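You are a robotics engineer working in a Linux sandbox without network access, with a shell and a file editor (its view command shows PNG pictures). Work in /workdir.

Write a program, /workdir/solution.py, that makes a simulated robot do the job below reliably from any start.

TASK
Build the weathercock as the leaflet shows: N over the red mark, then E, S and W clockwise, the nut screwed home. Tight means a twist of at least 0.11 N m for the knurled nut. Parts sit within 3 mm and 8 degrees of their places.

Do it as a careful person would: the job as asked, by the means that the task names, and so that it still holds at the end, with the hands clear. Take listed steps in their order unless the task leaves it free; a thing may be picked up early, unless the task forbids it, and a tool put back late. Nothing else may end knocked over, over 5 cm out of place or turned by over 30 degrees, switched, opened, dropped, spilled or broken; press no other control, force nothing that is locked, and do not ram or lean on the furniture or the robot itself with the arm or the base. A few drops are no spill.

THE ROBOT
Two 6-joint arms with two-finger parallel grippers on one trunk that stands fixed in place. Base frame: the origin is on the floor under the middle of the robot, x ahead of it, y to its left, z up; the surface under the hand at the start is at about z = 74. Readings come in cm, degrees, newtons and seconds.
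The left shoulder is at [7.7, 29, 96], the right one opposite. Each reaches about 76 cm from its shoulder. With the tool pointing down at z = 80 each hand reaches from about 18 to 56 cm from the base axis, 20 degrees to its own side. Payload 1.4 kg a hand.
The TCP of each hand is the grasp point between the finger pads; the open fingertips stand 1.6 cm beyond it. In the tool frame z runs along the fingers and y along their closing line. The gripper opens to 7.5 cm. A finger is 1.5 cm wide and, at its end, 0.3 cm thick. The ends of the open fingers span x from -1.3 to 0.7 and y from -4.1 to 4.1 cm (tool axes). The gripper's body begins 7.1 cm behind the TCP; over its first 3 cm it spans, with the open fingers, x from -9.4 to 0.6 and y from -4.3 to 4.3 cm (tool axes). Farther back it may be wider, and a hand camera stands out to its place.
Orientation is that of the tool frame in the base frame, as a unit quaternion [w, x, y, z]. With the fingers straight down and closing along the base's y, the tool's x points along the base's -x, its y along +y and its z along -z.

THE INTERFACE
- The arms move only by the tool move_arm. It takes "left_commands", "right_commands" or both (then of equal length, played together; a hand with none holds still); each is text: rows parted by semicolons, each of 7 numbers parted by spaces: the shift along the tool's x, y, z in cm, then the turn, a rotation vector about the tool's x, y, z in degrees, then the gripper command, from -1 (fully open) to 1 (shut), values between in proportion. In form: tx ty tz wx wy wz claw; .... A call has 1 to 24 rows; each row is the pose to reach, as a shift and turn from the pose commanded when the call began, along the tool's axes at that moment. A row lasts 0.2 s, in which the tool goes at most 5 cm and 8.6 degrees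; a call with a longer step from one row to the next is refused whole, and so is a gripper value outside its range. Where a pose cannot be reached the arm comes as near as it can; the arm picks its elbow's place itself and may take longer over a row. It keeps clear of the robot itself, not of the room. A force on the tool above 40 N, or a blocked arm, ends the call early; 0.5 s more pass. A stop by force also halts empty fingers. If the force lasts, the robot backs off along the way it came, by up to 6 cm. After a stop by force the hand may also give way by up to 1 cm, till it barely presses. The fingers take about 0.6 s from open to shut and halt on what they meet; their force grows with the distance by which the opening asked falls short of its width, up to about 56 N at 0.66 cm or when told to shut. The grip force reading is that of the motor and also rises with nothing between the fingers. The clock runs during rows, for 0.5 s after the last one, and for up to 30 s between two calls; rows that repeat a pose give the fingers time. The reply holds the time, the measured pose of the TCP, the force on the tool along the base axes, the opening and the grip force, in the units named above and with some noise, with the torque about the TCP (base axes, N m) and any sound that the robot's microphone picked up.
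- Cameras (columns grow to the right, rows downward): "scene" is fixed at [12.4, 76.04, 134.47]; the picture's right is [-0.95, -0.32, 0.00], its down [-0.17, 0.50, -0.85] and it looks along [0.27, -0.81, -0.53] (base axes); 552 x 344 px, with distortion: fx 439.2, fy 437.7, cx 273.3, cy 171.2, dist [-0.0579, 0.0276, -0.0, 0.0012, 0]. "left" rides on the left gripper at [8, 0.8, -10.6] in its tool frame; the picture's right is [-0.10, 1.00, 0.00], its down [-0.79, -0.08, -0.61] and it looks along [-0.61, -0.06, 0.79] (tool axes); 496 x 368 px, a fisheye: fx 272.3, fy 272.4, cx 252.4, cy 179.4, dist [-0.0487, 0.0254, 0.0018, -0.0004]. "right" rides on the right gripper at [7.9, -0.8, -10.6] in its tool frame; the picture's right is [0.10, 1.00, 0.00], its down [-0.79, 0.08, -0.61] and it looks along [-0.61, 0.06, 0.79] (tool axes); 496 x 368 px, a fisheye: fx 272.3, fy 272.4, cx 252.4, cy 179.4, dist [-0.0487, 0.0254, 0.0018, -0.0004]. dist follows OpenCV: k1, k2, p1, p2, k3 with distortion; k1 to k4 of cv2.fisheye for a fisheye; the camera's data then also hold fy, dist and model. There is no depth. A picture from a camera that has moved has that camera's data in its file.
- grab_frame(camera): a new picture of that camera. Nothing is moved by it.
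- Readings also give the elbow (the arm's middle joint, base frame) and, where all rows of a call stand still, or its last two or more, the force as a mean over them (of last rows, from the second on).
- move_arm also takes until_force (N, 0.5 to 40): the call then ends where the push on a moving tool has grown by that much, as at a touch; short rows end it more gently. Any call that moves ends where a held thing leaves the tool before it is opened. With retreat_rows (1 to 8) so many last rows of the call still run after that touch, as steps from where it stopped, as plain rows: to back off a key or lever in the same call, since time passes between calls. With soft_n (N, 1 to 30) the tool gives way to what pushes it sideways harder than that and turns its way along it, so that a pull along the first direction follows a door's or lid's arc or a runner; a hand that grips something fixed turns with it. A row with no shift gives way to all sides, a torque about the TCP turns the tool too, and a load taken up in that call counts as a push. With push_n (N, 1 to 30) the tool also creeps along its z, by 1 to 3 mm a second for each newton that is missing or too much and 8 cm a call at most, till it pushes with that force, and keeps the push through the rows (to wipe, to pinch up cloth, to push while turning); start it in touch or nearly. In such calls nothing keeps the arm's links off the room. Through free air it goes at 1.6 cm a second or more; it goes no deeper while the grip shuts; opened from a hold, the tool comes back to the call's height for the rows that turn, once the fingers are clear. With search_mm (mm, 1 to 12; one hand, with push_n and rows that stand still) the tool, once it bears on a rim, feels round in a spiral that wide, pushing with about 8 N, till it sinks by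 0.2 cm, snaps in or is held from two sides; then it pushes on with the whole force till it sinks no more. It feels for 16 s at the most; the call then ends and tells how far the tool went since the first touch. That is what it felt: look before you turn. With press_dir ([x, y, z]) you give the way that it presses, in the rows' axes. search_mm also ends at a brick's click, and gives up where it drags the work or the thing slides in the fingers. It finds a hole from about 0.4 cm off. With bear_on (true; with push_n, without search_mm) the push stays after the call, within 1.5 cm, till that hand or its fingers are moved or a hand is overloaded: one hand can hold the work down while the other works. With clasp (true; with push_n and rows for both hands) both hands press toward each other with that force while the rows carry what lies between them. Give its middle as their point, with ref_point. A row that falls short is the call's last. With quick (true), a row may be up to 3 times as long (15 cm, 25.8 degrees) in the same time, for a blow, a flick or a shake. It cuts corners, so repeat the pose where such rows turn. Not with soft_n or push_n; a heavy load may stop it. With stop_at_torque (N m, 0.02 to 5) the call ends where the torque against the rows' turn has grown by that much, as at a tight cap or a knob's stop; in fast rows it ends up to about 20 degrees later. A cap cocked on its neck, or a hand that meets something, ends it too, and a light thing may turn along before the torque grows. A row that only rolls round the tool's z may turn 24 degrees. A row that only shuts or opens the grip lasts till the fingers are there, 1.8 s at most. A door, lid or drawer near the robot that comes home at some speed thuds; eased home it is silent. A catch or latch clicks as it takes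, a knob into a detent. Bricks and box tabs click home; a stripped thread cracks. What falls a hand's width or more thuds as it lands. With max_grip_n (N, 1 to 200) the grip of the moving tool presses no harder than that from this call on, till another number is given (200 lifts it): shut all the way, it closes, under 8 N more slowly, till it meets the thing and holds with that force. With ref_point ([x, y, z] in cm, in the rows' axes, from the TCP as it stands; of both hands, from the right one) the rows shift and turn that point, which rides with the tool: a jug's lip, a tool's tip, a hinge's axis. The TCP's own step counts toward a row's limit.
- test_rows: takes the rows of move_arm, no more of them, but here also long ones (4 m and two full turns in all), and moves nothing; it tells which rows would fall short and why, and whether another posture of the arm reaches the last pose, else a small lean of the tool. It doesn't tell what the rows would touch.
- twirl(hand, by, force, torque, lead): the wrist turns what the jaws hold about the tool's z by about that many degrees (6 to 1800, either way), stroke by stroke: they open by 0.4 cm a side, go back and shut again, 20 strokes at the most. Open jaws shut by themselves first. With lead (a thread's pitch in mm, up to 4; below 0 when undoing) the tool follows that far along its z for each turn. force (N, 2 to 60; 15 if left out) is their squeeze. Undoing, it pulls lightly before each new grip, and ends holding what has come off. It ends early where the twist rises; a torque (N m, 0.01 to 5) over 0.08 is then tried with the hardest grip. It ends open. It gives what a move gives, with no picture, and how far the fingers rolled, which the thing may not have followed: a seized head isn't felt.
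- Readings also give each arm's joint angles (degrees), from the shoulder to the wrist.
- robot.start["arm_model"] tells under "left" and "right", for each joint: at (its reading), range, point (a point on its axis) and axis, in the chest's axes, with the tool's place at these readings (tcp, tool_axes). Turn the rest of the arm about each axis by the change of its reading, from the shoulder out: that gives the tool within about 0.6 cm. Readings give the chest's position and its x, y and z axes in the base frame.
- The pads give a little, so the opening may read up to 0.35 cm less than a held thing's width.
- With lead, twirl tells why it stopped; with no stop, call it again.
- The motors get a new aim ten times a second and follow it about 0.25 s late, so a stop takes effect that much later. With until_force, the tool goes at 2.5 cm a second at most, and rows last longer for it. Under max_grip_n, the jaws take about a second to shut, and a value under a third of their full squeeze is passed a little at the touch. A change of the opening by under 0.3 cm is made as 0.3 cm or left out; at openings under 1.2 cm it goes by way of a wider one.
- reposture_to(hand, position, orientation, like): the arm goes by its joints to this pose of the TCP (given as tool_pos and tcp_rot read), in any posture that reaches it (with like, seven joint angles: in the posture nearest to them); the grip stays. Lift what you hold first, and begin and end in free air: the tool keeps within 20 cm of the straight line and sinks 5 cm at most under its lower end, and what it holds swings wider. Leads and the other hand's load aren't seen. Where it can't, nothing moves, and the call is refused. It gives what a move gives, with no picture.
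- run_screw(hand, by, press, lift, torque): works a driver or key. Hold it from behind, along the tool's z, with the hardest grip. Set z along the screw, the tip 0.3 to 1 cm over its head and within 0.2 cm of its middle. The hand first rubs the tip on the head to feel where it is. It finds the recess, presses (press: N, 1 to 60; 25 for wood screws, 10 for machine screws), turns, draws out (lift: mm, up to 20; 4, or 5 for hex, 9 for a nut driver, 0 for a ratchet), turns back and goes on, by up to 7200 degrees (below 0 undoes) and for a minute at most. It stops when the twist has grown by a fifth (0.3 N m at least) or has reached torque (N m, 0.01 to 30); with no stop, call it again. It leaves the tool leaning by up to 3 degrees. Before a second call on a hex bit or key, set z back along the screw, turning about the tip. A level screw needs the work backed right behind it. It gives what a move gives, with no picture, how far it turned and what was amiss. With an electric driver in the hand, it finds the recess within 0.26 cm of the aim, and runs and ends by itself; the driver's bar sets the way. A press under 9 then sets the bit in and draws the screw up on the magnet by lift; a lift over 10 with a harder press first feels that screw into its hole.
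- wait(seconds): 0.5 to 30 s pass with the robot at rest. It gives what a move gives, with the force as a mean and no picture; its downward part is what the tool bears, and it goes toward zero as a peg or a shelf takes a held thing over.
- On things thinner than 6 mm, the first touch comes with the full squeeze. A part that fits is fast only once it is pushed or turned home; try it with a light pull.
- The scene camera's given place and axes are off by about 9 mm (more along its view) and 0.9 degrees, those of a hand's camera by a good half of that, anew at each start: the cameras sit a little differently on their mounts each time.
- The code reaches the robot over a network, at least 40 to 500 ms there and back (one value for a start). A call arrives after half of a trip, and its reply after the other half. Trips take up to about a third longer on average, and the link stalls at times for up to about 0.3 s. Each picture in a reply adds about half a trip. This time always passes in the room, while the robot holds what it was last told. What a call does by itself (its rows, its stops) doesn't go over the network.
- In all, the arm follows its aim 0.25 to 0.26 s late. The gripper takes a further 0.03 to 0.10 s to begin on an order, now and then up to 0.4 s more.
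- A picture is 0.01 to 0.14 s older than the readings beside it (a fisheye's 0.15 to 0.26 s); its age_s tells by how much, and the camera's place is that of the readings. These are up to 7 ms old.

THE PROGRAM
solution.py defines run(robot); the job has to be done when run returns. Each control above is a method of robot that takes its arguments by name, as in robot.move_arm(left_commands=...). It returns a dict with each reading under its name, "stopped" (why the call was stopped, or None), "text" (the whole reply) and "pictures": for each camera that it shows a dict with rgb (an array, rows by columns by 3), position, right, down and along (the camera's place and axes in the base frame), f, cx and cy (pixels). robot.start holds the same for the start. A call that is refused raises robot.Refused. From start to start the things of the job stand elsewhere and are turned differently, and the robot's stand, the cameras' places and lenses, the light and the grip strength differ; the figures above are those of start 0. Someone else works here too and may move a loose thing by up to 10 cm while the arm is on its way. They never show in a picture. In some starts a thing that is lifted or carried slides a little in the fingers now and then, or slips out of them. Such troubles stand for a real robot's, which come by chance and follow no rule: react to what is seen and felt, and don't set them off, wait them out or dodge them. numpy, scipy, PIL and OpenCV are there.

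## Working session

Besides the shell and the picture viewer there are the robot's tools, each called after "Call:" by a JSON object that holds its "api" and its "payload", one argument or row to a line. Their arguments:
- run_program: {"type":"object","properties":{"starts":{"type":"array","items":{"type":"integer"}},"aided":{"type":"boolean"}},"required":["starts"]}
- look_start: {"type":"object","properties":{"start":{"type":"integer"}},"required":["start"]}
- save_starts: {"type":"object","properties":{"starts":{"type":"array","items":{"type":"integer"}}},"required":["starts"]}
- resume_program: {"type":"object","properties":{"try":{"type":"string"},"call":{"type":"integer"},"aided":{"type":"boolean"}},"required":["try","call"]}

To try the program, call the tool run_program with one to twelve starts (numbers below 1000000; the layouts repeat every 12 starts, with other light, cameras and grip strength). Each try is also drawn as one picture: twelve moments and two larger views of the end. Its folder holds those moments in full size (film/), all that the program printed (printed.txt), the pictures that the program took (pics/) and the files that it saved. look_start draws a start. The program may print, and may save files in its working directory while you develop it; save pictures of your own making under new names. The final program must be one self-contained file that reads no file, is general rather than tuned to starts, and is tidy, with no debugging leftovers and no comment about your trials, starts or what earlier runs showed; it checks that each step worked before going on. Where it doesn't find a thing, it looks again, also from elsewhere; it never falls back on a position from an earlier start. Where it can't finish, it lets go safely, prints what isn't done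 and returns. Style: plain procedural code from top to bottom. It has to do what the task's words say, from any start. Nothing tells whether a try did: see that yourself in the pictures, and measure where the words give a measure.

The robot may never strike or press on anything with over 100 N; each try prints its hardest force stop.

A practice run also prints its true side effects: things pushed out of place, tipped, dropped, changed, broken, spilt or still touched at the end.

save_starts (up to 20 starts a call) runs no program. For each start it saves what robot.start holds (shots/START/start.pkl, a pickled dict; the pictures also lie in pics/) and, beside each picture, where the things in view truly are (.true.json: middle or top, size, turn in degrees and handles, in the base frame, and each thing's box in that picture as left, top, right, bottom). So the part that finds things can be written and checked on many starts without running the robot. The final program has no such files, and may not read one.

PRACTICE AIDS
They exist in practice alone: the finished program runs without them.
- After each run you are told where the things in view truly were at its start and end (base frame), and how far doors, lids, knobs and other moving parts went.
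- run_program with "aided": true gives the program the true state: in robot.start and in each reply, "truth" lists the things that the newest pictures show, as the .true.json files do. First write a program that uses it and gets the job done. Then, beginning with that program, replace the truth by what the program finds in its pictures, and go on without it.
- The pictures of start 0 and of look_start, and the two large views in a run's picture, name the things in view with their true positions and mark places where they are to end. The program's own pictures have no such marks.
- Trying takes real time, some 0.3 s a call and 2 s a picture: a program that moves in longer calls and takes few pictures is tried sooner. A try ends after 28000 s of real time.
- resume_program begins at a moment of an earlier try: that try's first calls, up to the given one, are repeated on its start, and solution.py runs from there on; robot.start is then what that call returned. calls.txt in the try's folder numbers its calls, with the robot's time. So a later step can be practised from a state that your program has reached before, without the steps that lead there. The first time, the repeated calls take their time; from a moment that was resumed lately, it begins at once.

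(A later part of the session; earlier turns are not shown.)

```bash
cd /workdir; cat src/j_planning.py src/l_handling.py
```

```text
# ---------------------------------------------------------------- planning grasps

SEATS = {"large ball": 2.4, "hub": 7.0, "small ball": 10.0, "ring": 13.2, "arrow": 14.0, "nut": 17.3, "cockerel": 17.75}
BEARINGS = {"N": 180, "E": 90, "S": 0, "W": -90, "arrow": -70, "cockerel": -70}
SPINDLE, PEG, LIFT, ABOVE, BACK_OFF = 19.6, 1.6, 4.0, 2.0, 5.0
ROD, BREAST = (3.0, 0, 0.8), (0, 0, 5.2)
# Where on the fingers a thing may be held, as x and z of the tool, and what that costs.
PINCHES = [(-0.1, 0.2, 0), (0.05, 0.7, 0.2), (0.15, 1.05, 0.8), (0.35, 1.33, 3.0), (-0.1, 1.3, 3.0)]
UPRIGHT, ENDWISE = [turn("x", 90), turn("x", -90)], [turn("z", 90), turn("z", -90)]
known_grasps = {}


def spins(step, end=360):
    return [turn("z", angle) for angle in range(0, end, step)]


# For each part: the points to hold it by, the closing lines there, its width, and what that costs.
ARM_HOLDS = [((2.2, 0, 0.8), UPRIGHT, 0.5, 0.5), (ROD, UPRIGHT, 0.5, 1), ((4.0, 0, 0.8), UPRIGHT, 0.5, 2.5),
             ((0, 0, 0.8), spins(180), 1.6, 0), ((0, 0, 0), UPRIGHT, 3.2, 0), (ROD, spins(180), 0.5, 4),
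             ((0, 0, -0.8), ENDWISE, 1.0, 3)] + [((0, side * y, z), ENDWISE, 1.6, 5) for side in (-1, 1)
                                                for y, z in ((0.45, 0.1), (0.76, 0.8), (0.45, 1.5))]
HOLDS = {"large ball": [((0, 0, 2.3), spins(360), 5.2, 0)], "small ball": [((0, 0, 1.6), spins(360), 3.6, 0)],
         "ring": [((0, 0, 0.53), spins(360), 2.4, 0)], "nut": [((0, 0, 0.7), spins(360), 2.8, 0)],
         "hub": [((0, 0, 2.4), spins(10, 90), 2.6, 0)],
         "arrow": [((0, 0, 1.2), spins(15), 2.4, 0), ((0, 0, 2.1), spins(30), 2.4, 4)],
         "cockerel": [((0, 0, 1.1), spins(30), 3.2, 1), (BREAST, spins(180), 1.0, 0)],
         **dict.fromkeys(LETTERS, ARM_HOLDS)}


def grasps_of(name):
    """The ways to hold a part: the tool's pose in its frame, the point held, the width there and the cost."""
    if name not in known_grasps:
        points, known_grasps[name] = skin(SHAPES[name]), []
        for point, axes, width, cost in HOLDS[name]:
            for axis, angle, (x, z, extra) in itertools.product(axes, range(0, 360, 2 if name in ROUND else 4), PINCHES):
                pose = shift(*point) @ axis @ turn("y", angle) @ shift(-x, 0, -z)
                if (outside(gripper(width + 0.5), carry(inverse(pose), points)).min() > 0.14
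                        and outside(gripper(width + 1.0), carry(shift(0, 0, 2) @ inverse(pose), points)).min() > 0.14):
                    known_grasps[name].append({"pose": pose, "point": point, "width": width, "cost": cost + extra})
    return known_grasps[name]


def symmetries(name):
    """The turns about its axis that leave a part as it is."""
    return spins(10 if name in ROUND else 90 if name == "hub" else 360)


def seats_of(name):
    """The poses in which a part is built in, and what each costs."""
    foot = things["foot"]["pose"]
    if name in LETTERS:
        hub = place_of(things["hub"]) if things["hub"]["on"] else foot @ shift(0, 0, SEATS["hub"])
        sockets = [hub @ spin @ shift(SOCKET_OUT, 0, 1.6) for spin in symmetries("hub")]
        return [(max(sockets, key=lambda socket: socket[:3, 0] @ (foot @ turn("z", BEARINGS[name]))[:3, 0]), 0)]
    seat = foot @ shift(0, 0, SEATS[name]) @ turn("z", BEARINGS.get(name, 0))
    if name in BEARINGS:
        return [(seat @ spin, 30 * (k > 0)) for k, spin in enumerate(spins(30))]
    return [(seat @ spin, 0) for spin in symmetries(name)]


def entry_height(name):
    """How far above its seat a part begins to go on."""
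    return PEG if name in LETTERS else SPINDLE - SEATS[name]


def free_spots(name):
    """The emptiest spot in each of some patches of the table near the robot."""
    others = [sample_points(thing) for thing in things.values() if thing["name"] != name and not thing["hand"]]
    others = np.vstack(others + [carry(things["foot"]["pose"], lathe((10, 0)))])
    spots = []
    for x, y in itertools.product((28, 38), (-28, -14, 0, 14, 28)):
        patch = np.array(list(itertools.product(np.arange(x, x + 10, 1.5), np.arange(y - 6, y + 7, 1.5))))
        room = length(patch[:, None] - others[:, :2]).min(1)
        spots.append((room.max(), patch[room.argmax()]))
    return [spot for room, spot in sorted(spots, key=lambda item: abs(item[1][1]) / 4 - min(item[0], 12))[:7]]


def start_stations(thing):
    """The pose of a lying part, and those into which the shutting fingers would turn it if they came askew."""
    name, pose = thing["name"], thing["pose"]
    stations = [{"kind": "start", "group": "start", "pose": pose @ spin, "cost": 0} for spin in symmetries(name)]
    if name in LETTERS and abs(pose[2, 1]) > 0.9:
        point, skews, cost = ROD, (25, 40, 50, 60), 0.12
    elif name == "cockerel" and pose[2, 2] > 0.9:
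        point, skews, cost = BREAST, (12, 20, 28, 36, 44), 0.5
    else:
        return stations
    return stations + [{"kind": "skew", "group": "start", "pose": about(carry(pose, point), turn("z", side * skew)) @ pose,
                        "point": point, "cost": 3 + cost * skew} for skew in skews for side in (-1, 1)]


def rest_stations(name):
    """Poses in which a part may be put down for a new grasp; those that look the same form a group."""
    stations, period = [], 360 // len(symmetries(name))
    for underside, cost in ({"back": 0, "front": 0, "end": 2} if name in LETTERS else {"base": 0}).items():
        rest = rest_pose(name, underside)
        stations += [{"kind": "rest", "group": (underside, k, yaw % period * (name not in ROUND)), "cost": cost,
                      "pose": shift(*spot) @ turn("z", yaw) @ rest}
                     for k, spot in enumerate(free_spots(name)) for yaw in range(0, 360, 18)]
    return stations


def opening_for(grasp, kind):
    """How wide the fingers open round a part."""
    spare = {"skew": 3.0 if grasp["point"] == ROD else 6.0, "seat": 1.0}.get(kind, 1.4)
    return min(WIDEST, grasp["width"] + spare)


def rise_from(name, kind):
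    return entry_height(name) + ABOVE if kind == "seat" else LIFT


def reach_costs(hand, name, stations, grasps):
    """For each station and grasp what the arm's posture costs there and above; endless where it cannot be had."""
    tools, points = np.array([grasp["pose"] for grasp in grasps]), np.array([grasp["point"] for grasp in grasps])
    corners = np.vstack([PALM_SHAPE["corners"], *finger_pieces(2.5)[:2]])
    grace = np.array([grasp.get("grace", 0) for grasp in grasps])
    costs = np.full((len(stations), len(grasps)), np.inf)
    for row, station in zip(costs, stations):
        upward = station["pose"][2] @ tools
        allowed = (upward[:, 2] < 0.1) & ((abs(upward[:, 1]) < 0.3) | (station["kind"] == "seat"))
        allowed &= (points == station.get("point", points)).all(1)
        allowed[allowed] = (upward[allowed, :3] @ corners.T).min(1) + upward[allowed, 3] > TABLE + 0.08 - grace[allowed]
        poses = station["pose"] @ tools[allowed]
        ends = np.array([poses, shift(0, 0, rise_from(name, station["kind"])) @ poses, poses @ shift(0, 0, -BACK_OFF)])
        readings = rough_readings(hand, ends)
        room, stretch = joint_room(hand, readings).min(0), np.maximum(0, STRAIGHT + 32 - readings[..., 2].min(0))
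        needed = {"rest": 8, "seat": 5}.get(station["kind"], 1.5) - 10 * grace[allowed]
        row[allowed] = np.where(room > needed, 12 / np.maximum(room, 1) + (stretch / 4) ** 2, np.inf)
        row += station["cost"]
    return costs + [5 + grasp["cost"] / 2 for grasp in grasps]


def room_at(hand, thing, station, grasp, obstacles):
    """The least clearance while the open hand comes to a station or leaves it, and while it lifts or lowers the part."""
    name, kind, pose = thing["name"], station["kind"], station["pose"] @ grasp["pose"]
    gap, rise = opening_for(grasp, kind), rise_from(name, kind)
    itself = [(thing["shape"], thing["pose"] if kind == "skew" else station["pose"])]
    steps = [(pose @ shift(0, 0, -back), gap, itself) for back in (0, 1.5, 3, BACK_OFF)]
    steps += [(shift(0, 0, height) @ pose, grasp["width"], []) for height in np.linspace(rise, 1.5, math.ceil(rise / 2))]
    grace = grasp.get("grace", 0)
    least = 3 * height_of(gripper(gap), pose) - 0.15 + 3 * grace
    if kind in ("rest", "skew"):
        least = min(least, separation([(thing["shape"], station["pose"])], obstacles) - (0.2 if kind == "skew" else 1.5))
    for step, gap, more in steps:
        q = rough_readings(hand, step)
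        if least < 0.1 or joint_room(hand, q) < 1:
            return -1.0
        least = min(least, clearance(hand, q, obstacles + more, gap, floor=False) + grace)
    return least


def cheapest_chain(thing, stations, obstacles, most):
    """Searches the graph of stations and grasps, testing for room only along the ways that look best."""
    grasps = grasps_of(thing["name"])
    if thing["hand"]:
        grasps = grasps + [{**thing["grasp"], "pose": inverse(thing["pose"]), "grace": 0.35}]
    costs = np.array([reach_costs(hand, thing["name"], stations, grasps) for hand in HANDS])
    if thing["hand"]:
        costs[1 - HANDS.index(thing["hand"]), :, -1] = np.inf
    hands, at, held = np.nonzero(costs < np.inf)
    weights, tested = costs[hands, at, held], np.zeros(len(at), bool)
    groups = list(dict.fromkeys(["start", "goal"] + [station["group"] for station in stations]))
    members = [len(stations) + groups.index(station["group"]) for station in stations]
    first_hold = len(stations) + len(groups)
    holds, size = first_hold + hands * len(grasps) + held, first_hold + 2 * len(grasps)
    start = first_hold + (HANDS.index(thing["hand"]) + 1) * len(grasps) - 1 if thing["hand"] else len(stations)
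    goal = len(stations) + 1
    for _ in range(300):
        graph = sparse.csr_matrix((np.r_[weights, np.full(len(stations), 0.001)],
                                   (np.r_[at, :len(stations)], np.r_[holds, members])), (size, size))
        (come, go), (before, _) = sparse.csgraph.dijkstra(graph, False, [start, goal], True)
        if come[goal] > most:
            return None
        nodes = [goal]
        while nodes[0] != start:
            nodes.insert(0, before[nodes[0]])
        chosen = [k for a, b in zip(nodes, nodes[1:]) for k in np.flatnonzero((at == min(a, b)) & (holds == max(a, b)))]
        if tested[chosen].all():
            return [(HANDS[hands[k]], grasps[held[k]], stations[at[k]]) for k in chosen]
        through = weights + np.minimum(come[at] + go[holds], come[holds] + go[at])
        for k in chosen:
            rivals = np.flatnonzero(~tested & (at == at[k]) & (through < come[goal] + 6))
            for rival in [] if tested[k] else [k, *rivals[np.argsort(through[rivals])[:15]]]:
                if not tested[rival]:
                    room = room_at(HANDS[hands[rival]], thing, stations[at[rival]], grasps[held[rival]], obstacles)
                    weights[rival] += max(0, 0.4 / room - 0.8) if room >= 0.1 else 1e4
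                    tested[rival] = True
                    if room >= 0.3:
                        break
    return None


def plan(thing, aside=False, built=()):
    """The grasps that bring a part to its seat, or only aside, as a list of (hand, grasp, station), or None.

    The parts named in built are taken to be in their seats.
    """
    name = thing["name"]
    obstacles = [(other["shape"], seats_of(key)[0][0] if key in built else place_of(other))
                 for key, other in things.items() if key != name] + [(TRUNK, np.eye(4))]
    starts = [] if thing["hand"] else start_stations(thing)
    if aside:
        return cheapest_chain(thing, starts + [{**rest, "group": "goal"} for rest in rest_stations(name)], obstacles, 100)
    seats = [{"kind": "seat", "group": "goal", "pose": seat, "cost": cost} for seat, cost in seats_of(name)]
    return (cheapest_chain(thing, starts + seats, obstacles, 15 if thing["hand"] else 21)
            or cheapest_chain(thing, starts + seats + rest_stations(name), obstacles, 100))


# ---------------------------------------------------------------- picking up and putting down

def tool_for(thing, pose):
    """The tool's pose that gives a held thing that pose."""
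    return pose @ inverse(thing["pose"])


def gap_suits(hand, grasp):
    return max(0.25, grasp["width"] - 0.5) < arms[hand]["gap"] < grasp["width"] + 0.3


def pick_up(thing, hand, grasp, station):
    """Looks at the thing closely on the way in, takes it, lifts it and looks how it sits in the fingers."""
    arm, name = arms[hand], thing["name"]
    relative = inverse(thing["pose"]) @ station["pose"] @ grasp["pose"]
    arm["opening"] = opening_for(grasp, station["kind"])
    views = []
    for back in (BACK_OFF, 2.0):
        pose = thing["pose"] @ relative @ shift(0, 0, -back)
        if views:
            glide(hand, pose)
        else:
            travel(hand, readings_for(hand, pose))
        learn_bias(hand, 0.5)
        views.append(look(hand))
        before = thing["pose"]
        fit([on_table(thing, 0.2, 3)], views, things.values())
        say("seen", back, moved(thing, before), "like %.2f" % likeness(thing, views[-1:]), truth(name))  # DBG
        if worth(thing, views[-1:]) < 0.9:
            lose(name)
            raise Failed("the %s is not where it was" % name)
        if max(np.divide(gap_between(thing["pose"], before), (1.0, 10))) > 1:
            return
    pose = thing["pose"] @ relative
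    glide(hand, pose, 3.0)
    settle(hand, pose, 0.12)
    off = untwist(inverse(pose) @ tool(hand))  # DBG
    grip(hand, 0.0)
    say("off", off, "gap", arm["gap"], grasp["width"], untwist(inverse(pose) @ tool(hand))[:3])  # DBG
    if not gap_suits(hand, grasp):
        grip(hand, opening_for(grasp, station["kind"]))
        raise Failed("the fingers did not get the %s as planned" % name)
    held = inverse(tool(hand)) @ pose @ inverse(grasp["pose"])
    thing.update(hand=hand, grasp=grasp, pose=shift(0, -carry(held, grasp["point"])[1], 0) @ held)
    glide(hand, shift(0, 0, LIFT) @ tool(hand))
    learn_bias(hand)
    refit_held(thing, [look(hand)], 0.4 if station["kind"] == "skew" else 0.15)


def in_hand(thing, slide):
    """Lets a fit move a held thing as it might slide between the pads."""
    thing["pivot"] = np.array(thing["grasp"]["point"], float)
    return loosen(thing, (slide, 0.04, slide), (1.5, 15 * slide, 1.5))


def refit_held(thing, views, slide=0.15, more=()):
    befores = [other["pose"] for other in [thing, *more]]  # DBG
    fit([in_hand(thing, slide), *more], views, things.values(), (12, 6, 3), play=len(views) > 1)
    say("in hand", arms[thing["hand"]]["gap"], *[moved(*pair) for pair in zip([thing, *more], befores)], "like %.2f" % likeness(thing, views), truth(thing["name"]))  # DBG
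    if not gap_suits(thing["hand"], thing["grasp"]) or thing["support"] < 0.3:
        raise Failed("the %s has slipped" % thing["name"])


def lower(thing, goal, speed=4.0):
    """Lowers a held thing to a pose in short steps and presses lightly; it stops where the thing hangs."""
    above, aim, press = place_of(thing)[2, 3] - goal[2, 3], np.inf, 0.1
    while 0.12 < above < aim + 0.9 and press < 1:
        aim = max(above - 1.5, 0) - press
        glide(thing["hand"], tool_for(thing, shift(0, 0, aim) @ goal), speed)
        press += 0.35 * (above < 1.5)
        above = place_of(thing)[2, 3] - goal[2, 3]
    say("lower", place_of(thing)[:3, 3] - goal[:3, 3], "%.1f" % gap_between(place_of(thing), goal)[1], arms[thing["hand"]]["reply"][thing["hand"] + "_contact_force"])  # DBG


def let_go(thing, kind):
    hand = thing["hand"]
    thing.update(pose=place_of(thing), hand=None, pivot=thing["shape"]["middle"])
    grip(hand, opening_for(thing["grasp"], kind))
    arms[hand]["bias"] = np.zeros(6)
    glide(hand, tool(hand) @ shift(0, 0, -BACK_OFF), 4.0)


def put_down(thing, hand, grasp, station):
    rest = station["pose"]
    travel(hand, readings_for(hand, tool_for(thing, shift(0, 0, LIFT) @ rest)))
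    refit_held(thing, [look(hand)])
    spare = max(0.0, 0.1 - height_of(gripper(arms[hand]["gap"]), tool_for(thing, rest)))
    glide(hand, tool_for(thing, shift(0, 0, 1.0) @ rest))
    learn_bias(hand, 0.6)
    lower(thing, shift(0, 0, spare) @ rest, 2.0)
    let_go(thing, "rest")
    thing["pose"] = rest
    views = [look(hand)]
    fit([on_table(thing, 0.3, 4)], views, things.values(), (12, 6, 3), play=False)
    say("lies", moved(thing, rest), "like %.2f" % likeness(thing, views), truth(thing["name"]))  # DBG
    if worth(thing, views) < 0.9:
        lose(thing["name"])
        raise Failed("the %s does not lie as it was put" % thing["name"])


# ---------------------------------------------------------------- building in

def weathercock(slide=0.12):
    """Lets a fit move what is built so far: the foot on the table, and the hub and the arrow round the spindle."""
    parts = [loosen(things["foot"], slide, (0, 0, 0.7))]
    for name, swing in (("hub", 1.5), ("arrow", 4.0)):
        if things[name]["on"]:
            things[name]["pivot"] = np.zeros(3)
            parts.append(loosen(things[name], 0.02, (0, 0, swing)))
    return parts


def both_views():
    return [look(hand) for hand in HANDS]


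def seat_of(thing, height=0.0):
    """The pose of a part at a height over the seat that it is being brought to."""
    return shift(0, 0, height) @ place_of(things[thing["base"]]) @ thing["seat"]


def nose_of(thing):
    """The point of a part that goes on first."""
    return np.array([0, 0, -PEG * (thing["name"] in LETTERS)])


def off_seat(thing):
    return carry(place_of(thing), nose_of(thing)) - carry(seat_of(thing), nose_of(thing))


def sight(thing):
    """Takes the held part's and the weathercock's places from both cameras."""
    refit_held(thing, both_views(), more=weathercock())
    if things["foot"]["support"] < 0.4:
        raise Failed("the foot is not where it was")


def ease_in(thing, height):
    """Nudges a part that hangs toward its seat's axis; tells whether it got down to the height."""
    for _ in range(3):
        if off_seat(thing)[2] < height:
            break
        move = np.r_[-1.2 * off_seat(thing)[:2], -0.2, miss_of(place_of(thing), seat_of(thing))[3:] * (0.5, 0.5, 1)]
        nudge(thing["hand"], carry(place_of(thing), nose_of(thing)), move)
        say("eased", off_seat(thing) - (0, 0, height))  # DBG
    return off_seat(thing)[2] < height


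def enter(thing):
    """Sets a part onto the spindle's tip or into its socket's mouth, aiming off by what earlier goes missed."""
    hand, rise, lean = thing["hand"], entry_height(thing["name"]), np.zeros(3)
    for _ in range(10):
        for heights in ((ABOVE, 1.3, 0.6), [-1.0]):
            descend(hand, shift(*-lean) @ tool_for(thing, seat_of(thing, rise)), carry(thing["pose"], nose_of(thing)), heights)
            say("over", off_seat(thing) - (0, 0, rise))  # DBG
        sight(thing)
        say("entered", off_seat(thing) - (0, 0, rise))  # DBG
        lean[:2] += 0.4 * off_seat(thing)[:2]
        if ease_in(thing, rise - 0.65):
            return
        glide(hand, shift(0, 0, 1.0) @ tool(hand))
    raise Failed("the %s does not go on" % thing["name"])


def slide_home(thing):
    for _ in range(6):
        lower(thing, seat_of(thing))
        sight(thing)
        say("down", off_seat(thing))  # DBG
        if off_seat(thing)[2] < 0.28:
            return
        if not ease_in(thing, off_seat(thing)[2] - 0.25):
            glide(thing["hand"], tool_for(thing, seat_of(thing, off_seat(thing)[2] + 0.3)))
    raise Failed("the %s does not go down" % thing["name"])


def insert(thing, hand, grasp, station):
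    """Builds a held part in, with the other hand's camera watching from the side."""
    name, rise = thing["name"], entry_height(thing["name"])
    thing["base"] = "hub" if name in LETTERS else "foot"
    thing["seat"] = inverse(place_of(things[thing["base"]])) @ station["pose"]
    travel(hand, readings_for(hand, tool_for(thing, seat_of(thing, rise + ABOVE))))
    mouth = lathe(*[(0.7, z - 0.8 * (name not in LETTERS)) for z in (0.1, 0.8, 1.5)], sides=8)
    shun = [(shape, shift(0, 0, -share * (rise + ABOVE)) @ pose)
            for shape, pose in robot_pieces({hand: arms[hand]["stance"]}) for share in (0, 0.5, 1)]
    observe(OTHER[hand], carry(seat_of(thing, rise), nose_of(thing) + mouth),
            [carry(tool(hand), arms[hand]["mount"][:3, 3])], shun)
    sight(thing)
    enter(thing)
    slide_home(thing)
    let_go(thing, "seat")
    thing.update(pose=thing["seat"], on=thing["base"])
    views, parts = both_views(), [part for part in weathercock() if part is not thing]
    fit([loosen(thing, (0.04, 0.04, 0.3), (1, 1, 3))] + parts, views, things.values())
    say("seated", moved(thing, thing["seat"]), "like %.2f" % likeness(thing, views), truth(name))  # DBG
    if worth(thing, views) < 0.9 or thing["pose"][2, 3] - thing["seat"][2, 3] > 0.3:
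        lose(name)
        raise Failed("the %s does not sit in its place" % name)
    park(OTHER[hand])
```

```bash
cd /workdir; cat src/m_nut.py src/n_main.py dev_base.py d_full.py dbg.py t16.py
```

```text
# ---------------------------------------------------------------- screwing the nut home

NUT_HOME, NUT_OPENING, NUT_SQUEEZE, NUT_TWIST = 16.55, 4.6, 22, 0.18


def nut_tool(azimuth):
    """The tool's pose with its pads on the nut. It leans, because it cannot reach over the spindle upright."""
    return tool_pose(carry(place_of(things["nut"]), (0, 0, 0.65)), azimuth, 55) @ shift(-0.05, 0, -0.7)


def widest_stroke(hand):
    """The azimuths, clockwise, of the widest arc that the hand can make round the nut."""
    obstacles = [(thing["shape"], place_of(thing)) for thing in things.values()]

    def is_free(azimuth):
        q = rough_readings(hand, nut_tool(azimuth))
        return joint_room(hand, q) > 14 and clearance(hand, q, obstacles, NUT_OPENING) > 0.4

    return max([list(run) for free, run in itertools.groupby(range(150, -151, -10), is_free) if free] + [[]], key=len)


def swing(hand, azimuth):
    """Swings the hand round the nut; gives the twist that it reads there, against a clockwise turn."""
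    start = heading(tool(hand)[:3, 2])
    shares = eased(2 + math.ceil(abs(azimuth - start) / 8))
    follow(hand, [readings_for(hand, nut_tool(start + (azimuth - start) * share)) for share in shares])
    return arms[hand]["reply"][hand + "_torque"][2]


def follow_nut(views):
    """Fits the weathercock to the views; gives the nut's height over the table."""
    nut = things["nut"]
    fit([loosen(nut, (0.01, 0.01, 0.1), 0)] + weathercock(), views, things.values())
    say("nut", "%.2f s%.2f" % (nut["pose"][2, 3], nut["support"]), truth("nut"), truth("foot"))  # DBG
    if nut["support"] < 0.4:
        raise Failed("the nut is not where it was")
    return nut["pose"][2, 3]


def turn_nut(hand, arc, idle):
    """One stroke, step by step, which ends where the nut is tight; gives the twist that held there, else 0.

    Idle holds, for each step, the twists read while nothing resisted; these come from the joints' friction.
    """
    settle(hand, nut_tool(arc[0]), 0.2)
    if not 2.3 < grip(hand, 0.0, NUT_SQUEEZE) < 3.0:
        raise Failed("the fingers missed the nut")
    held = 0.0
    for azimuth in arc[1:]:
        read_twist, usual = swing(hand, azimuth), np.median(idle[azimuth])
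        link.setdefault("tw", []).append(round(100 * (read_twist - usual)))  # DBG
        if read_twist - usual > NUT_TWIST:
            held = np.mean([link["robot"].wait(seconds=0.5)[hand + "_torque"][2] for _ in range(3)]) - usual
            if held > NUT_TWIST:
                break
        else:
            idle[azimuth].append(read_twist)
    say("stroke", link.pop("tw"), held)  # DBG
    grip(hand, NUT_OPENING)
    return held * (held > NUT_TWIST)


def screw_home():
    """Turns the nut till it is seen at the end of its thread and is felt to be tight."""
    hand, arc = max(((hand, widest_stroke(hand)) for hand in HANDS), key=lambda item: len(item[1]))
    if len(arc) < 5:
        raise Failed("no hand can swing round the nut")
    middle = arc[len(arc) // 2]
    park(OTHER[hand])
    arms[hand]["opening"] = NUT_OPENING
    travel(hand, readings_for(hand, nut_tool(middle) @ shift(0, 0, -BACK_OFF)))
    follow_nut([look(hand)])
    glide(hand, nut_tool(middle), 3.0)
    swing(hand, arc[0])
    idle = {azimuth: [swing(hand, azimuth)] for azimuth in arc[1:]}
    heights, held = [], 0.0
    while True:
        views = [look(hand)]
        swing(hand, arc[0])
        learn_bias(hand, 0.5)
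        heights.append(follow_nut(views + [look(hand)]))
        if held and heights[-1] < NUT_HOME + 0.2:
            break
        if len(heights) > 5 and heights[-6] - heights[-1] < 0.03:
            raise Failed("the nut jams or does not get tight")
        held = turn_nut(hand, arc, idle)
    swing(hand, middle)
    glide(hand, tool(hand) @ shift(0, 0, -BACK_OFF), 4.0)
    things["nut"]["tight"] = True
    print("The nut is home; it held a twist of %.2f N m." % held)


# ---------------------------------------------------------------- the job

def withdraw(hand):
    """Takes the hand straight up and back from where it has worked, as far as that is clear."""
    thing, obstacles = held_by(hand), obstacles_for(hand)
    if thing and "seat" in thing and length(off_seat(thing)[:2]) < 1.0:
        moves = [(0, max(0.0, entry_height(thing["name"]) + ABOVE - off_seat(thing)[2]))]
    else:
        moves = [(0, 4)] if thing else [(4, 0), (0, 4), (0, 4)]
    for back, up in moves:
        q = rough_readings(hand, shift(0, 0, up) @ tool(hand) @ shift(0, 0, -back))
        room = clearance(hand, arms[hand]["q"], obstacles)
        if joint_room(hand, q) > 3 and clearance(hand, q, obstacles) > min(1.0, room - 0.3):
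            glide(hand, shift(0, 0, up) @ tool(hand) @ shift(0, 0, -back), 4.0)


def search():
    """Looks over the table for whatever is lost or has moved, from new places each time."""
    for scatter in (6, 12, 18):
        survey(look_round(scatter))
        if not any(is_lost(things[name]) for name in ["foot"] + PARTS):
            return
    raise Failed("not found: " + ", ".join(name for name in ["foot"] + PARTS if is_lost(things[name])))


def recover():
    """After a failed step: puts down what is still held, takes the hands away and finds out where everything is."""
    for hand in HANDS:
        thing = held_by(hand)
        if thing and not gap_suits(hand, thing["grasp"]):
            lose(thing["name"])
        withdraw(hand)
        if held_by(hand):
            move_aside(thing)
    for hand in HANDS:
        park(hand)
    search()


def move_aside(thing):
    """Takes a part to a free spot on the table; tells whether there was a way to."""
    for _ in range(4):
        steps = plan(thing, aside=True)
        say("aside", thing["name"], steps and " > ".join(describe(*step) for step in steps))  # DBG
        if steps is None:
            return False
        if thing["hand"]:
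            put_down(thing, *steps[0])
            return True
        pick_up(thing, *steps[0])
    return False


def loose_near(thing, reach):
    """The other loose parts within reach of a thing, the nearest first."""
    points = sample_points(thing)[:, :2]
    apart = {name: length(sample_points(things[name])[:, None, :2] - points).min() for name in PARTS
             if not things[name]["on"] and name != thing["name"]}
    return [things[name] for name in sorted(apart, key=apart.get) if apart[name] < reach]


def clear_site(name):
    """Before a part is built in, moves away later parts near the foot that could not be got at afterwards."""
    for thing in loose_near(things["foot"], 12):
        if PARTS.index(thing["name"]) > PARTS.index(name) and not thing.get("reachable"):
            thing["reachable"] = bool(plan(thing, built=PARTS[:PARTS.index(thing["name"])])) or move_aside(thing)


def build_in(name):
    """Brings a part to its seat, by way of the table wherever it needs another grasp."""
    for _ in range(14):
        thing = things[name]
        if thing["on"]:
            return
        steps = plan(thing)
        say(name, steps and " > ".join(describe(*step) for step in steps))  # DBG
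        if steps is None:
            if thing["hand"] or not any(move_aside(other) for other in loose_near(thing, 15)):
                break
        elif not thing["hand"]:
            pick_up(thing, *steps[0])
        elif steps[0][2]["kind"] == "seat":
            insert(thing, *steps[0])
        else:
            put_down(thing, *steps[0])
        checkpoint(name)  # DBG
    raise Failed("no way to bring the %s to its place" % name)


def to_do():
    """The steps of the leaflet that are still open."""
    steps = [name for name in PARTS if not things[name]["on"]]
    if not things["nut"].get("tight"):
        steps.insert(len(steps) - ("cockerel" in steps), "screwing")
    return steps


def build():
    troubled = False
    for _ in range(12):
        try:
            if troubled:
                recover()
            while to_do():
                step = to_do()[0]
                if step == "screwing":
                    screw_home()
                    checkpoint(step)  # DBG
                    continue
                if step != PARTS[0]:
                    clear_site(step)
                build_in(step)
            return
        except Failed as trouble:
            print("Trouble: %s." % trouble)
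            checkpoint("trouble")  # DBG
            if link.get("halt"): return  # DBG
            troubled = True


def run(robot):
    connect(robot)
    learn_cameras(robot.start)
    for name in ["foot", "leaflet", "rack"] + PARTS:
        lose(name)
    try:
        views = look_round()
        calibrate(views)
        survey(views)
        if any(is_lost(thing) for thing in things.values()):
            search()
        checkpoint("surveyed")  # DBG
        build()
        for hand in HANDS:
            park(hand)
    except Failed as trouble:
        print("Trouble: %s." % trouble)
    print("Not done: %s." % ", ".join(to_do()) if to_do() else "The weathercock is built.")
import pickle, time, os
np.set_printoptions(precision=2,suppress=True,linewidth=200)
VIEWS=[]; LOG=[]
class Spy:
    def __init__(s,r): s.r=r; s.start=r.start; s.Refused=r.Refused; s.truth=r.start.get('truth'); s.n=0; s.all={}
    def __getattr__(s,k):
        def f(**kw):
            rep=getattr(s.r,k)(**kw); s.n+=1
            if rep.get('truth'): s.truth=rep['truth']; s.all.update({t['name']:t for t in s.truth})
            LOG.append(dict(n=s.n,call=k,kw=kw,reply={a:b for a,b in rep.items() if a!='pictures'},aims={h:arms[h].get('aim') for h in HANDS}))
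            if rep.get('stopped') or any('out of reach' in x for x in rep): print('!! call',s.n,rep.get('stopped'),[(x,rep[x]) for x in rep if 'out of reach' in x])
            return rep
        return f
_look=look
def look(hand):
    v=_look(hand); v['n']=link['robot'].n; v['truth']=LOG[-1]['reply'].get('truth'); v['things']={n:(place_of(t) if t['on'] else t['pose'],t['hand']) for n,t in things.items()}; VIEWS.append(v); return v
def save():
    pickle.dump(([{k:x for k,x in v.items() if k not in('image',)} for v in VIEWS],arms),open('views.pkl','wb')); pickle.dump(LOG,open('log.pkl','wb'))
def load_cal(path):
    V,A=pickle.load(open(path,'rb'))
    for h in HANDS:
        for k in ('stand','offset','flex','slack','mount'): arms[h][k]=A[h][k]
        take_stance(h,np.zeros(6))
    for v in V: v['image']=v['rgb'].astype(np.float32)
    return V
def load_start(s):
    import glob
    V=load_cal((glob.glob(f'/workdir/runs/010_start{s}/views.pkl')+glob.glob(f'/workdir/runs/011_start{s}/views.pkl'))[0])
    things.update({n:new_thing(n,T) for n,T in pickle.load(open(f'/workdir/v/found{s}.pkl','rb')).items()}); return V
def start_number(): return int(os.getcwd().split('start')[-1].split('_')[0])
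def checkpoint(label):
    n=link['robot'].n+link.get('base',0); print('CHECKPOINT',label,n,flush=True)
    pickle.dump((n,arms,{k:{a:b for a,b in t.items() if a!='shape'} for k,t in things.items()}),open(f'cp_{n}.pkl','wb'))
def restore(path):
    n,A,T=pickle.load(open(path,'rb')); link['base']=n
    for h in HANDS: arms[h].update(A[h])
    things.clear(); things.update({k:{'on':None,**t,'shape':SHAPES[k]} for k,t in T.items()})
def describe(h,g,st):
    T=st['pose']@g['pose']; z=T[:3,2]; q=rough_readings(h,T)
    return '%s %s%s t%.0f az%.0f%s p%.1f c%.1f r%.0f'%(h[0],st['kind'],('(%s %.0f,%.0f)'%(st['group'][0],*st['pose'][:2,3])) if st['kind']=='rest' else '%.0f'%st['cost'] if st['cost'] else '',angle_between(z,(0,0,-1)),heading(z),'^' if T[2,0]>.1 else '',g['point'][0] or g['point'][2],g['cost'],joint_room(h,q))
def say(*a): print('  [%d]'%(link['robot'].n+link.get('base',0)),*[' '.join(str(y) for y in x) if isinstance(x,tuple) else x for x in a if x is not None],flush=True)
def moved(t,before):
    return '%s %s s%.2f/%d'%(carry(t['pose'],t['pivot'])-carry(before,t['pivot']),untwist(t['pose']@inverse(before))[3:].round(1),t['support'],t['showed'])
def do_old(name):
    t=things[name]
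    while not t['on']:
        steps=plan(t); print(name,steps and ' > '.join(describe(*x) for x in steps),flush=True)
        if not t['hand']: pick_up(t,*steps[0])
        elif steps[0][2]['kind']=='seat': insert(t,*steps[0])
        else: put_down(t,*steps[0])
        checkpoint(name)
def resume(robot,path): link['robot']=Spy(robot); restore('/workdir/runs/'+path+'.pkl')

LONG_NAMES={'large ball':'large copper ball','hub':'compass hub','N':'north arm','E':'east arm','S':'south arm','W':'west arm','small ball':'small copper ball','ring':'bearing ring','arrow':'wind arrow','cockerel':'copper cockerel','nut':'knurled nut','foot':'weathercock foot'}
def _short(t): return t and 'T%s y%.0f t%.0f'%(t['centre'],t['yaw'],t['tilt'])
def truth(name): return _short(next((t for t in link['robot'].truth or [] if t['name']==LONG_NAMES.get(name,name)),None))
def truth_all(name): return _short(link['robot'].all.get(LONG_NAMES.get(name,name)))
main=run
def run(robot):
    link['halt']=True
    try: main(Spy(robot))
    finally: save(); print('cpu %.0f'%time.process_time(),'.'*1500)
from lib import *
import pickle
from sheet import sheet
np.set_printoptions(precision=2,suppress=True,linewidth=200)
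def upgrade(V):
    for v in V:
        if 'stances' not in v:
            v['stances']={h:dict(q=v['state'][h][0],gap=v['state'][h][1],play=v['play'] if h==v['hand'] else np.zeros(6)) for h in HANDS}
        v['image']=v['rgb'].astype(np.float32); place_view(v)
    return V
def load(path):
    V,A=pickle.load(open(path,'rb'))
    for h in HANDS: arms[h].update(A[h])
    return upgrade(V)
def draw(v,traces,centre=None,half=None,size=400,label='',gamma=.7):
    if centre is None: c=np.array([248,184.]); half=248
    else: c=project(v,np.array(centre)); half=half*272/length(v['camera'][:3,3]-centre)
    k=size/2/half; M=np.array([[-k,0,size/2+k*c[0]],[0,-k,size/2+k*c[1]]])
    im=cv2.warpAffine(v['rgb'],M,(size,size),flags=cv2.INTER_CUBIC); im=(255*(im/255.)**gamma).astype(np.uint8)
    for f in traces:
        if f is None or f['view'] is not v: continue
        m,p,_=trace_misses(f); px=project(v,p); ok=(np.exp(-.5*(m/.9)**2)*np.minimum(1,2*f['suits'])).max(1)
        for q,o in zip(px@M[:,:2].T+M[:,2],ok): cv2.circle(im,(int(q[0]*16),int(q[1]*16)),18,(0,255,0) if o>.5 else (255,0,0),-1,cv2.LINE_AA,4)
    cv2.putText(im,label,(4,14),0,.5,(255,0,255)); return im
def wire(v,scene,scale=1.3):
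    im=cv2.resize((255*(v['rgb']/255.)**.6).astype(np.uint8),None,fx=scale,fy=scale,interpolation=cv2.INTER_CUBIC)
    for sh,pose in scene:
        eye=carry(inverse(pose),v['camera'][:3,3]); E=sh['edges']; fc=np.einsum('nkd,nd->nk',E[:,2:],eye-E[:,0])>0
        for a,b in E[fc[:,0]!=fc[:,1],:2]:
            P=carry(pose,np.linspace(a,b,8))
            if carry(inverse(v['camera']),P)[:,2].min()>.5: cv2.polylines(im,[(((project(v,P)+.5)*scale-.5)*16).astype(np.int32)],False,(255,0,0),1,cv2.LINE_AA,4)
    return im[::-1,::-1]
from layouts import layout
GAUGE=shift(-1.0,-.72,0)@about((54,-4,74),turn('z',-.9))
LONG={'large':'large ball','small':'small ball','cock':'cockerel'}
def truth_things(s,gauge=GAUGE):
    out={}
    for n,t in layout(s).items():
        n=LONG.get(n,n); T=gauge@shift(t['centre'][0],t['centre'][1],74)@turn('z',t['yaw'])
        if n in LETTERS: T=T@shift(-3.7,.5,.8)@turn('y',4.3)@turn('x',90)
        if n=='foot': T=T@turn('z',90)
        if n=='cockerel': T=T@shift(1,0,0)
        out[n]=new_thing(n,T)
    return out
def near_views(V,p,n):
    def cost(v):
        px=project(v,np.array(p)); e=v['camera'][:3,3]-p
        ok=(40<px[0]<455) and 30<px[1]<(135 if abs(px[0]-250)<190 and abs(px[0]-240)>45 else 260) and carry(inverse(v['camera']),p)[2]>0
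        return length(e)+1000*(not ok)
    return sorted(V,key=cost)[:n]
import glob
def cal_path(s): return (glob.glob(f'/workdir/runs/010_start{s}/views.pkl')+glob.glob(f'/workdir/runs/011_start{s}/views.pkl'))[0]
def truth_of(s):
    from layouts import SHORT
    L=pickle.load(open(cal_path(s).replace('views','log'),'rb')); d={}
    for e in L:
        for t in e['reply'].get('truth') or []:
            if t['name'] in SHORT: d[LONG.get(SHORT[t['name']],SHORT[t['name']])]=t
    return d
def restage(v):
    things.clear(); things.update({n:new_thing(n,T,h) for n,(T,h) in v['things'].items()})
def shots(run,idx,name,half=6,size=400,cols=4,names=None,offset=(0,0,0),outline_=True):
    V=load(f'runs/{run}/views.pkl') if isinstance(run,str) else run; ims=[]
    for i in idx:
        v=V[i]; restage(v); t=things[name]; c=carry(thing_pose(t,v['stances']),t['pivot']+offset)
        sc=scene_of(v,things.values())
        tr=[trace(v,things[n],sc,3) for n in (names if names is not None else [name])]
        ims.append(draw(v,tr,c,half,size,'%d n%d %s'%(i,v['n'],v['hand'])))
    sheet(ims,cols,'v/a.png')
def profile(v,T,rx,rz,res=.02,label=''):
    from rect import rect
    e=carry(inverse(T),v['camera'][:3,3]); T2=T@turn('z',heading(e)+90)
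    return rect(v,T2@turn('x',180),0,2,0,rx,(-rz[1],-rz[0]),res,label)
from dbg import *
import sys
V=load(f'runs/{sys.argv[1]}/views.pkl'); name=sys.argv[2]; idx=eval(sys.argv[3]); half=float(sys.argv[4]) if len(sys.argv)>4 else 7
off=eval(sys.argv[5]) if len(sys.argv)>5 else (0,0,0)
idx=[i if i<0 else next(k for k,v in enumerate(V) if v['n']>=i) for i in idx]
shots(V,idx,name,half=half,size=620,cols=min(3,len(idx)),names=[name]+sys.argv[6:],offset=off)
```

```bash
cd /workdir; sed -n '/CHECKPOINT N/,$p' runs/028_start1/printed.txt | cut -c1-260 | head -70; python3 t16.py 028_start1 E "[-2,-1]" 7 "(-2,0,0)" hub foot
```

```text
CHECKPOINT N 173
  [173] N l rest(back 36,-6) t2 az-8 p0.0 c0.8 r29 > r rest(back 36,-6) t12 az40 p3.0 c4.0 r49 > r seat t90 az80 p3.0 c4.0 r12
  [176] in hand 3.14 [-0.01 -0.01 -0.01] [-1.  -0.9 -0.1] s0.62/249 like 0.65 T[32.6, -7.5, 78.4] y-139 t91
  [178] lower [-0.08  0.01  0.11] 0.2 [1.2, -2.4, 4.2]
  [181] lies [-0.13 -0.02  0.05] [ 0.1 -0.1 -0.5] s0.54/233 like 0.54 T[32.4, -7.8, 74.6] y-140 t90
CHECKPOINT N 181
  [181] N r start t12 az40 p3.0 c4.0 r49 > r seat t90 az80 p3.0 c4.0 r12
  [186] seen 5.0 [0.03 0.17 0.  ] [-0. -0.  0.] s0.69/244 like 0.92 T[32.4, -7.8, 74.6] y-140 t90
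  [188] seen 2.0 [ 0.    0.07 -0.01] [-0.  -0.  -0.2] s0.67/498 like 0.91 T[32.4, -7.8, 74.6] y-140 t90
  [191] off [-0.    0.01  0.05 -0.05 -0.03 -0.24] gap 0.49 0.5 [-0.14  0.03  0.08]
  [193] in hand 0.49 [-0.19 -0.02  0.22] [ 1.9 -1.4 -0.7] s0.68/210 like 0.94 T[32.5, -7.8, 78.5] y-139 t90
CHECKPOINT N 193
  [193] N r rest(back 27,-1) t11 az122 p3.0 c4.0 r49 > r rest(back 27,-1) t12 az112 p3.0 c4.0 r50 > r seat t90 az80 p3.0 c4.0 r12
  [195] in hand 0.49 [-0.04 -0.01  0.1 ] [ 1.  -0.6 -0.2] s0.74/211 like 0.92 T[28.1, -4.6, 78.6] y-67 t88
  [197] lower [-0.02  0.15 -0.11] 0.3 [0.6, 0.1, 1.1]
  [200] lies [ 0.01 -0.02 -0.01] [ 0.  -0.   0.2] s0.57/245 like 0.92 T[28.1, -4.6, 74.6] y-67 t90
CHECKPOINT N 200
  [200] N r start t12 az112 p3.0 c4.0 r50 > r seat t90 az80 p3.0 c4.0 r12
  [202] seen 5.0 [ 0.03  0.05 -0.01] [0.1 0.  0.5] s0.52/243 like 0.92 T[28.1, -4.6, 74.6] y-67 t90
  [204] seen 2.0 [ 0.   -0.01 -0.03] [ 0.1  0.  -0.6] s0.48/504 like 0.89 T[28.1, -4.6, 74.6] y-67 t90
  [208] off [ 0.01  0.03  0.04 -0.03 -0.04  0.15] gap 0.49 0.5 [-0.04 -0.05  0.06]
  [210] in hand 0.49 [-0.18 -0.03  0.15] [ 1.  -2.7 -0.8] s0.73/208 like 0.92 T[28.1, -4.6, 78.4] y-66 t90
CHECKPOINT N 210
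  [210] N r seat t91 az83 p3.0 c4.0 r10
  [217] in hand 0.49 [ 0.14 -0.01 -0.19] [-0.2  1.8 -0.2] s0.68/328 [ 0.1   0.08 -0.14] [-0.  -0.   0.2] s0.75/751 [-0.    0.01 -0.02] [-0.  -0.  -0.6] s0.77/308 like 0.93 T[46.9, 1.1, 86.5] y-179 t1
  [220] over [ 0.16 -0.12  0.69]
  [221] over [ 0.08 -0.04 -0.99]
  [223] in hand 0.49 [ 0.03 -0.01 -0.03] [0.7 0.7 0.2] s0.67/361 [0.06 0.01 0.03] [ 0.  -0.   0.1] s0.71/674 [ 0.01 -0.   -0.  ] [0. 0. 0.] s0.69/225 like 0.91 T[47.3, 1.3, 83.6] y177 t0
  [223] entered [-0.05 -0.07 -1.09]
  [224] lower [-0.11  0.01  0.03] 0.4 [-5.7, -0.7, 6.3]
  [226] in hand 0.49 [-0.01 -0.    0.01] [ 0.  -0.1 -0.1] s0.66/373 [-0.01 -0.01 -0.01] [-0.  0. -0.] s0.71/672 [ 0.01 -0.01 -0.  ] [ 0.  -0.  -0.8] s0.67/230 like 0.89 T[47.3, 1.3, 83.1] y177 t2
  [226] down [-0.06 -0.02  0.08]
  [230] seated [ 0.01 -0.07 -0.02] [ 1.7 -0.2 -0.4] s0.66/424 like 0.84 T[47.3, 1.3, 83.0] y177 t2
CHECKPOINT N 232
  [232] E l start t38 az3 p0.1 c8.0 r28 > l rest(back 31,-7) t38 az-116 p0.1 c8.0 r43 > r rest(back 31,-7) t0 az-32 p2.2 c1.3 r26 > r seat t90 az1 p2.2 c1.3 r26
  [235] seen 5.0 [-0.07  0.06 -0.  ] [-0.   0.1 -1.2] s0.74/118 like 0.90 T[64.0, 27.4, 74.6] y-94 t90
  [237] seen 2.0 [ 0.01  0.02 -0.01] [-0.   0.2 -0. ] s0.77/209 like 0.93 T[64.0, 27.4, 74.6] y-94 t90
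  [245] off [-0.2  -0.02 -0.03 -0.07  0.24 -0.24] gap 1.46 1.6 [-0.26  0.09 -0.01]
  [247] in hand 1.46 [-0.53 -0.02  0.23] [-2.4  2.1 -1. ] s0.66/224 like 0.90 T[64.7, 27.5, 78.3] y-94 t89
CHECKPOINT E 247
  [247] E l rest(back 31,-7) t40 az-120 p0.1 c8.0 r41 > r rest(back 31,-7) t0 az-32 p2.2 c1.3 r26 > r seat t90 az1 p2.2 c1.3 r26
  [250] in hand 1.46 [-0.1  -0.01  0.16] [ 0.1 -0.3 -0.1] s0.70/219 like 0.88 T[27.9, -4.7, 78.2] y147 t91
  [254] lower [-0.16 -0.06  0.29] 0.6 [-0.4, 1.1, 6.7]
  [257] lies [-0.45 -0.44  0.04] [ 0.   0.1 -3.9] s0.72/174 like 0.89 T[27.6, -4.5, 74.6] y146 t90
CHECKPOINT E 257
  [257] E r start t0 az-36 p2.2 c1.3 r30 > r seat t90 az1 p2.2 c1.3 r26
  [263] seen 5.0 [0.03 0.2  0.  ] [ 0.   0.  -3.1] s0.42/212 like 0.85 T[27.6, -4.5, 74.6] y146 t90
  [265] seen 2.0 [-0.03  0.03 -0.01] [-0.  -0.  -0.5] s0.39/412 like 0.81 T[27.6, -4.5, 74.6] y146 t90
  [267] off [-0.09 -0.02  0.02 -0.19 -0.04 -0.18] gap 0.49 0.5 [-0.12 -0.07  0.05]
  [269] in hand 0.49 [-0.05 -0.01 -0.04] [ 0.9  0.1 -0.4] s0.58/111 like 0.72 T[27.2, -4.6, 78.6] y142 t90
CHECKPOINT E 269
  [269] E r seat t89 az2 p2.2 c1.3 r28
  [275] in hand 0.49 [-0.03 -0.    0.08] [-0.8 -1.2 -0.4] s0.73/199 [-0.08  0.07 -0.04] [-0.  0. -0.] s0.67/911 [ 0.01 -0.    0.02] [-0.  0. -0.] s0.62/591 like 0.78 T[54.3, 7.7, 85.9] y88 t2
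  [278] over [-0.02 -0.21  0.34]
  [279] over [ 0.21 -0.18 -0.24]
  [281] in hand 0.49 [-0.03  0.01  0.06] [ 0.3 -0.3  0. ] s0.73/173 [ 0.02  0.04 -0.15] [-0.   0.  -0.1] s0.65/950 [-0.01  0.01  0.  ] [ 0.  -0.  -0.1] s0.58/590 like 0.81 T[54.5, 7.7, 84.6] y84 t1
  [281] entered [ 0.11  0.03 -0.08]
  [282] eased [0.12 0.05 0.59]
  [283] eased [0.09 0.04 0.55]
  [284] eased [0.07 0.03 0.55]
  [288] over [ 0.1  -0.22  0.48]
  [289] over [ 0.12 -0.01 -0.32]
  [291] in hand 0.49 [ 0.01 -0.   -0.01] [-0.1  0.  -0. ] s0.75/164 [-0.04  0.01 -0.01] [ 0.   0.  -0.2] s0.66/947 [-0.01  0.   -0.01] [ 0.  -0.  -0.3] s0.60/587 like 0.80 T[54.5, 7.7, 84.4] y84 t1
  [291] entered [ 0.11  0.01 -0.32]
  [292] eased [ 0.12 -0.    0.31]
  [293] eased [0.12 0.02 0.32]
  [294] eased [0.11 0.01 0.29]
  [298] over [-0.03 -0.12  0.58]
  [299] over [ 0.1  -0.16  0.  ]
  [301] in hand 0.49 [-0.01  0.01  0.01] [-0.2 -0.1  0.1] s0.71/182 [ 0.01  0.05 -0.01] [-0.   0.  -0.2] s0.66/963 [-0.   -0.   -0.01] [ 0.   0.  -0.2] s0.60/601 like 0.81 T[54.5, 7.5, 84.7] y83 t2
```

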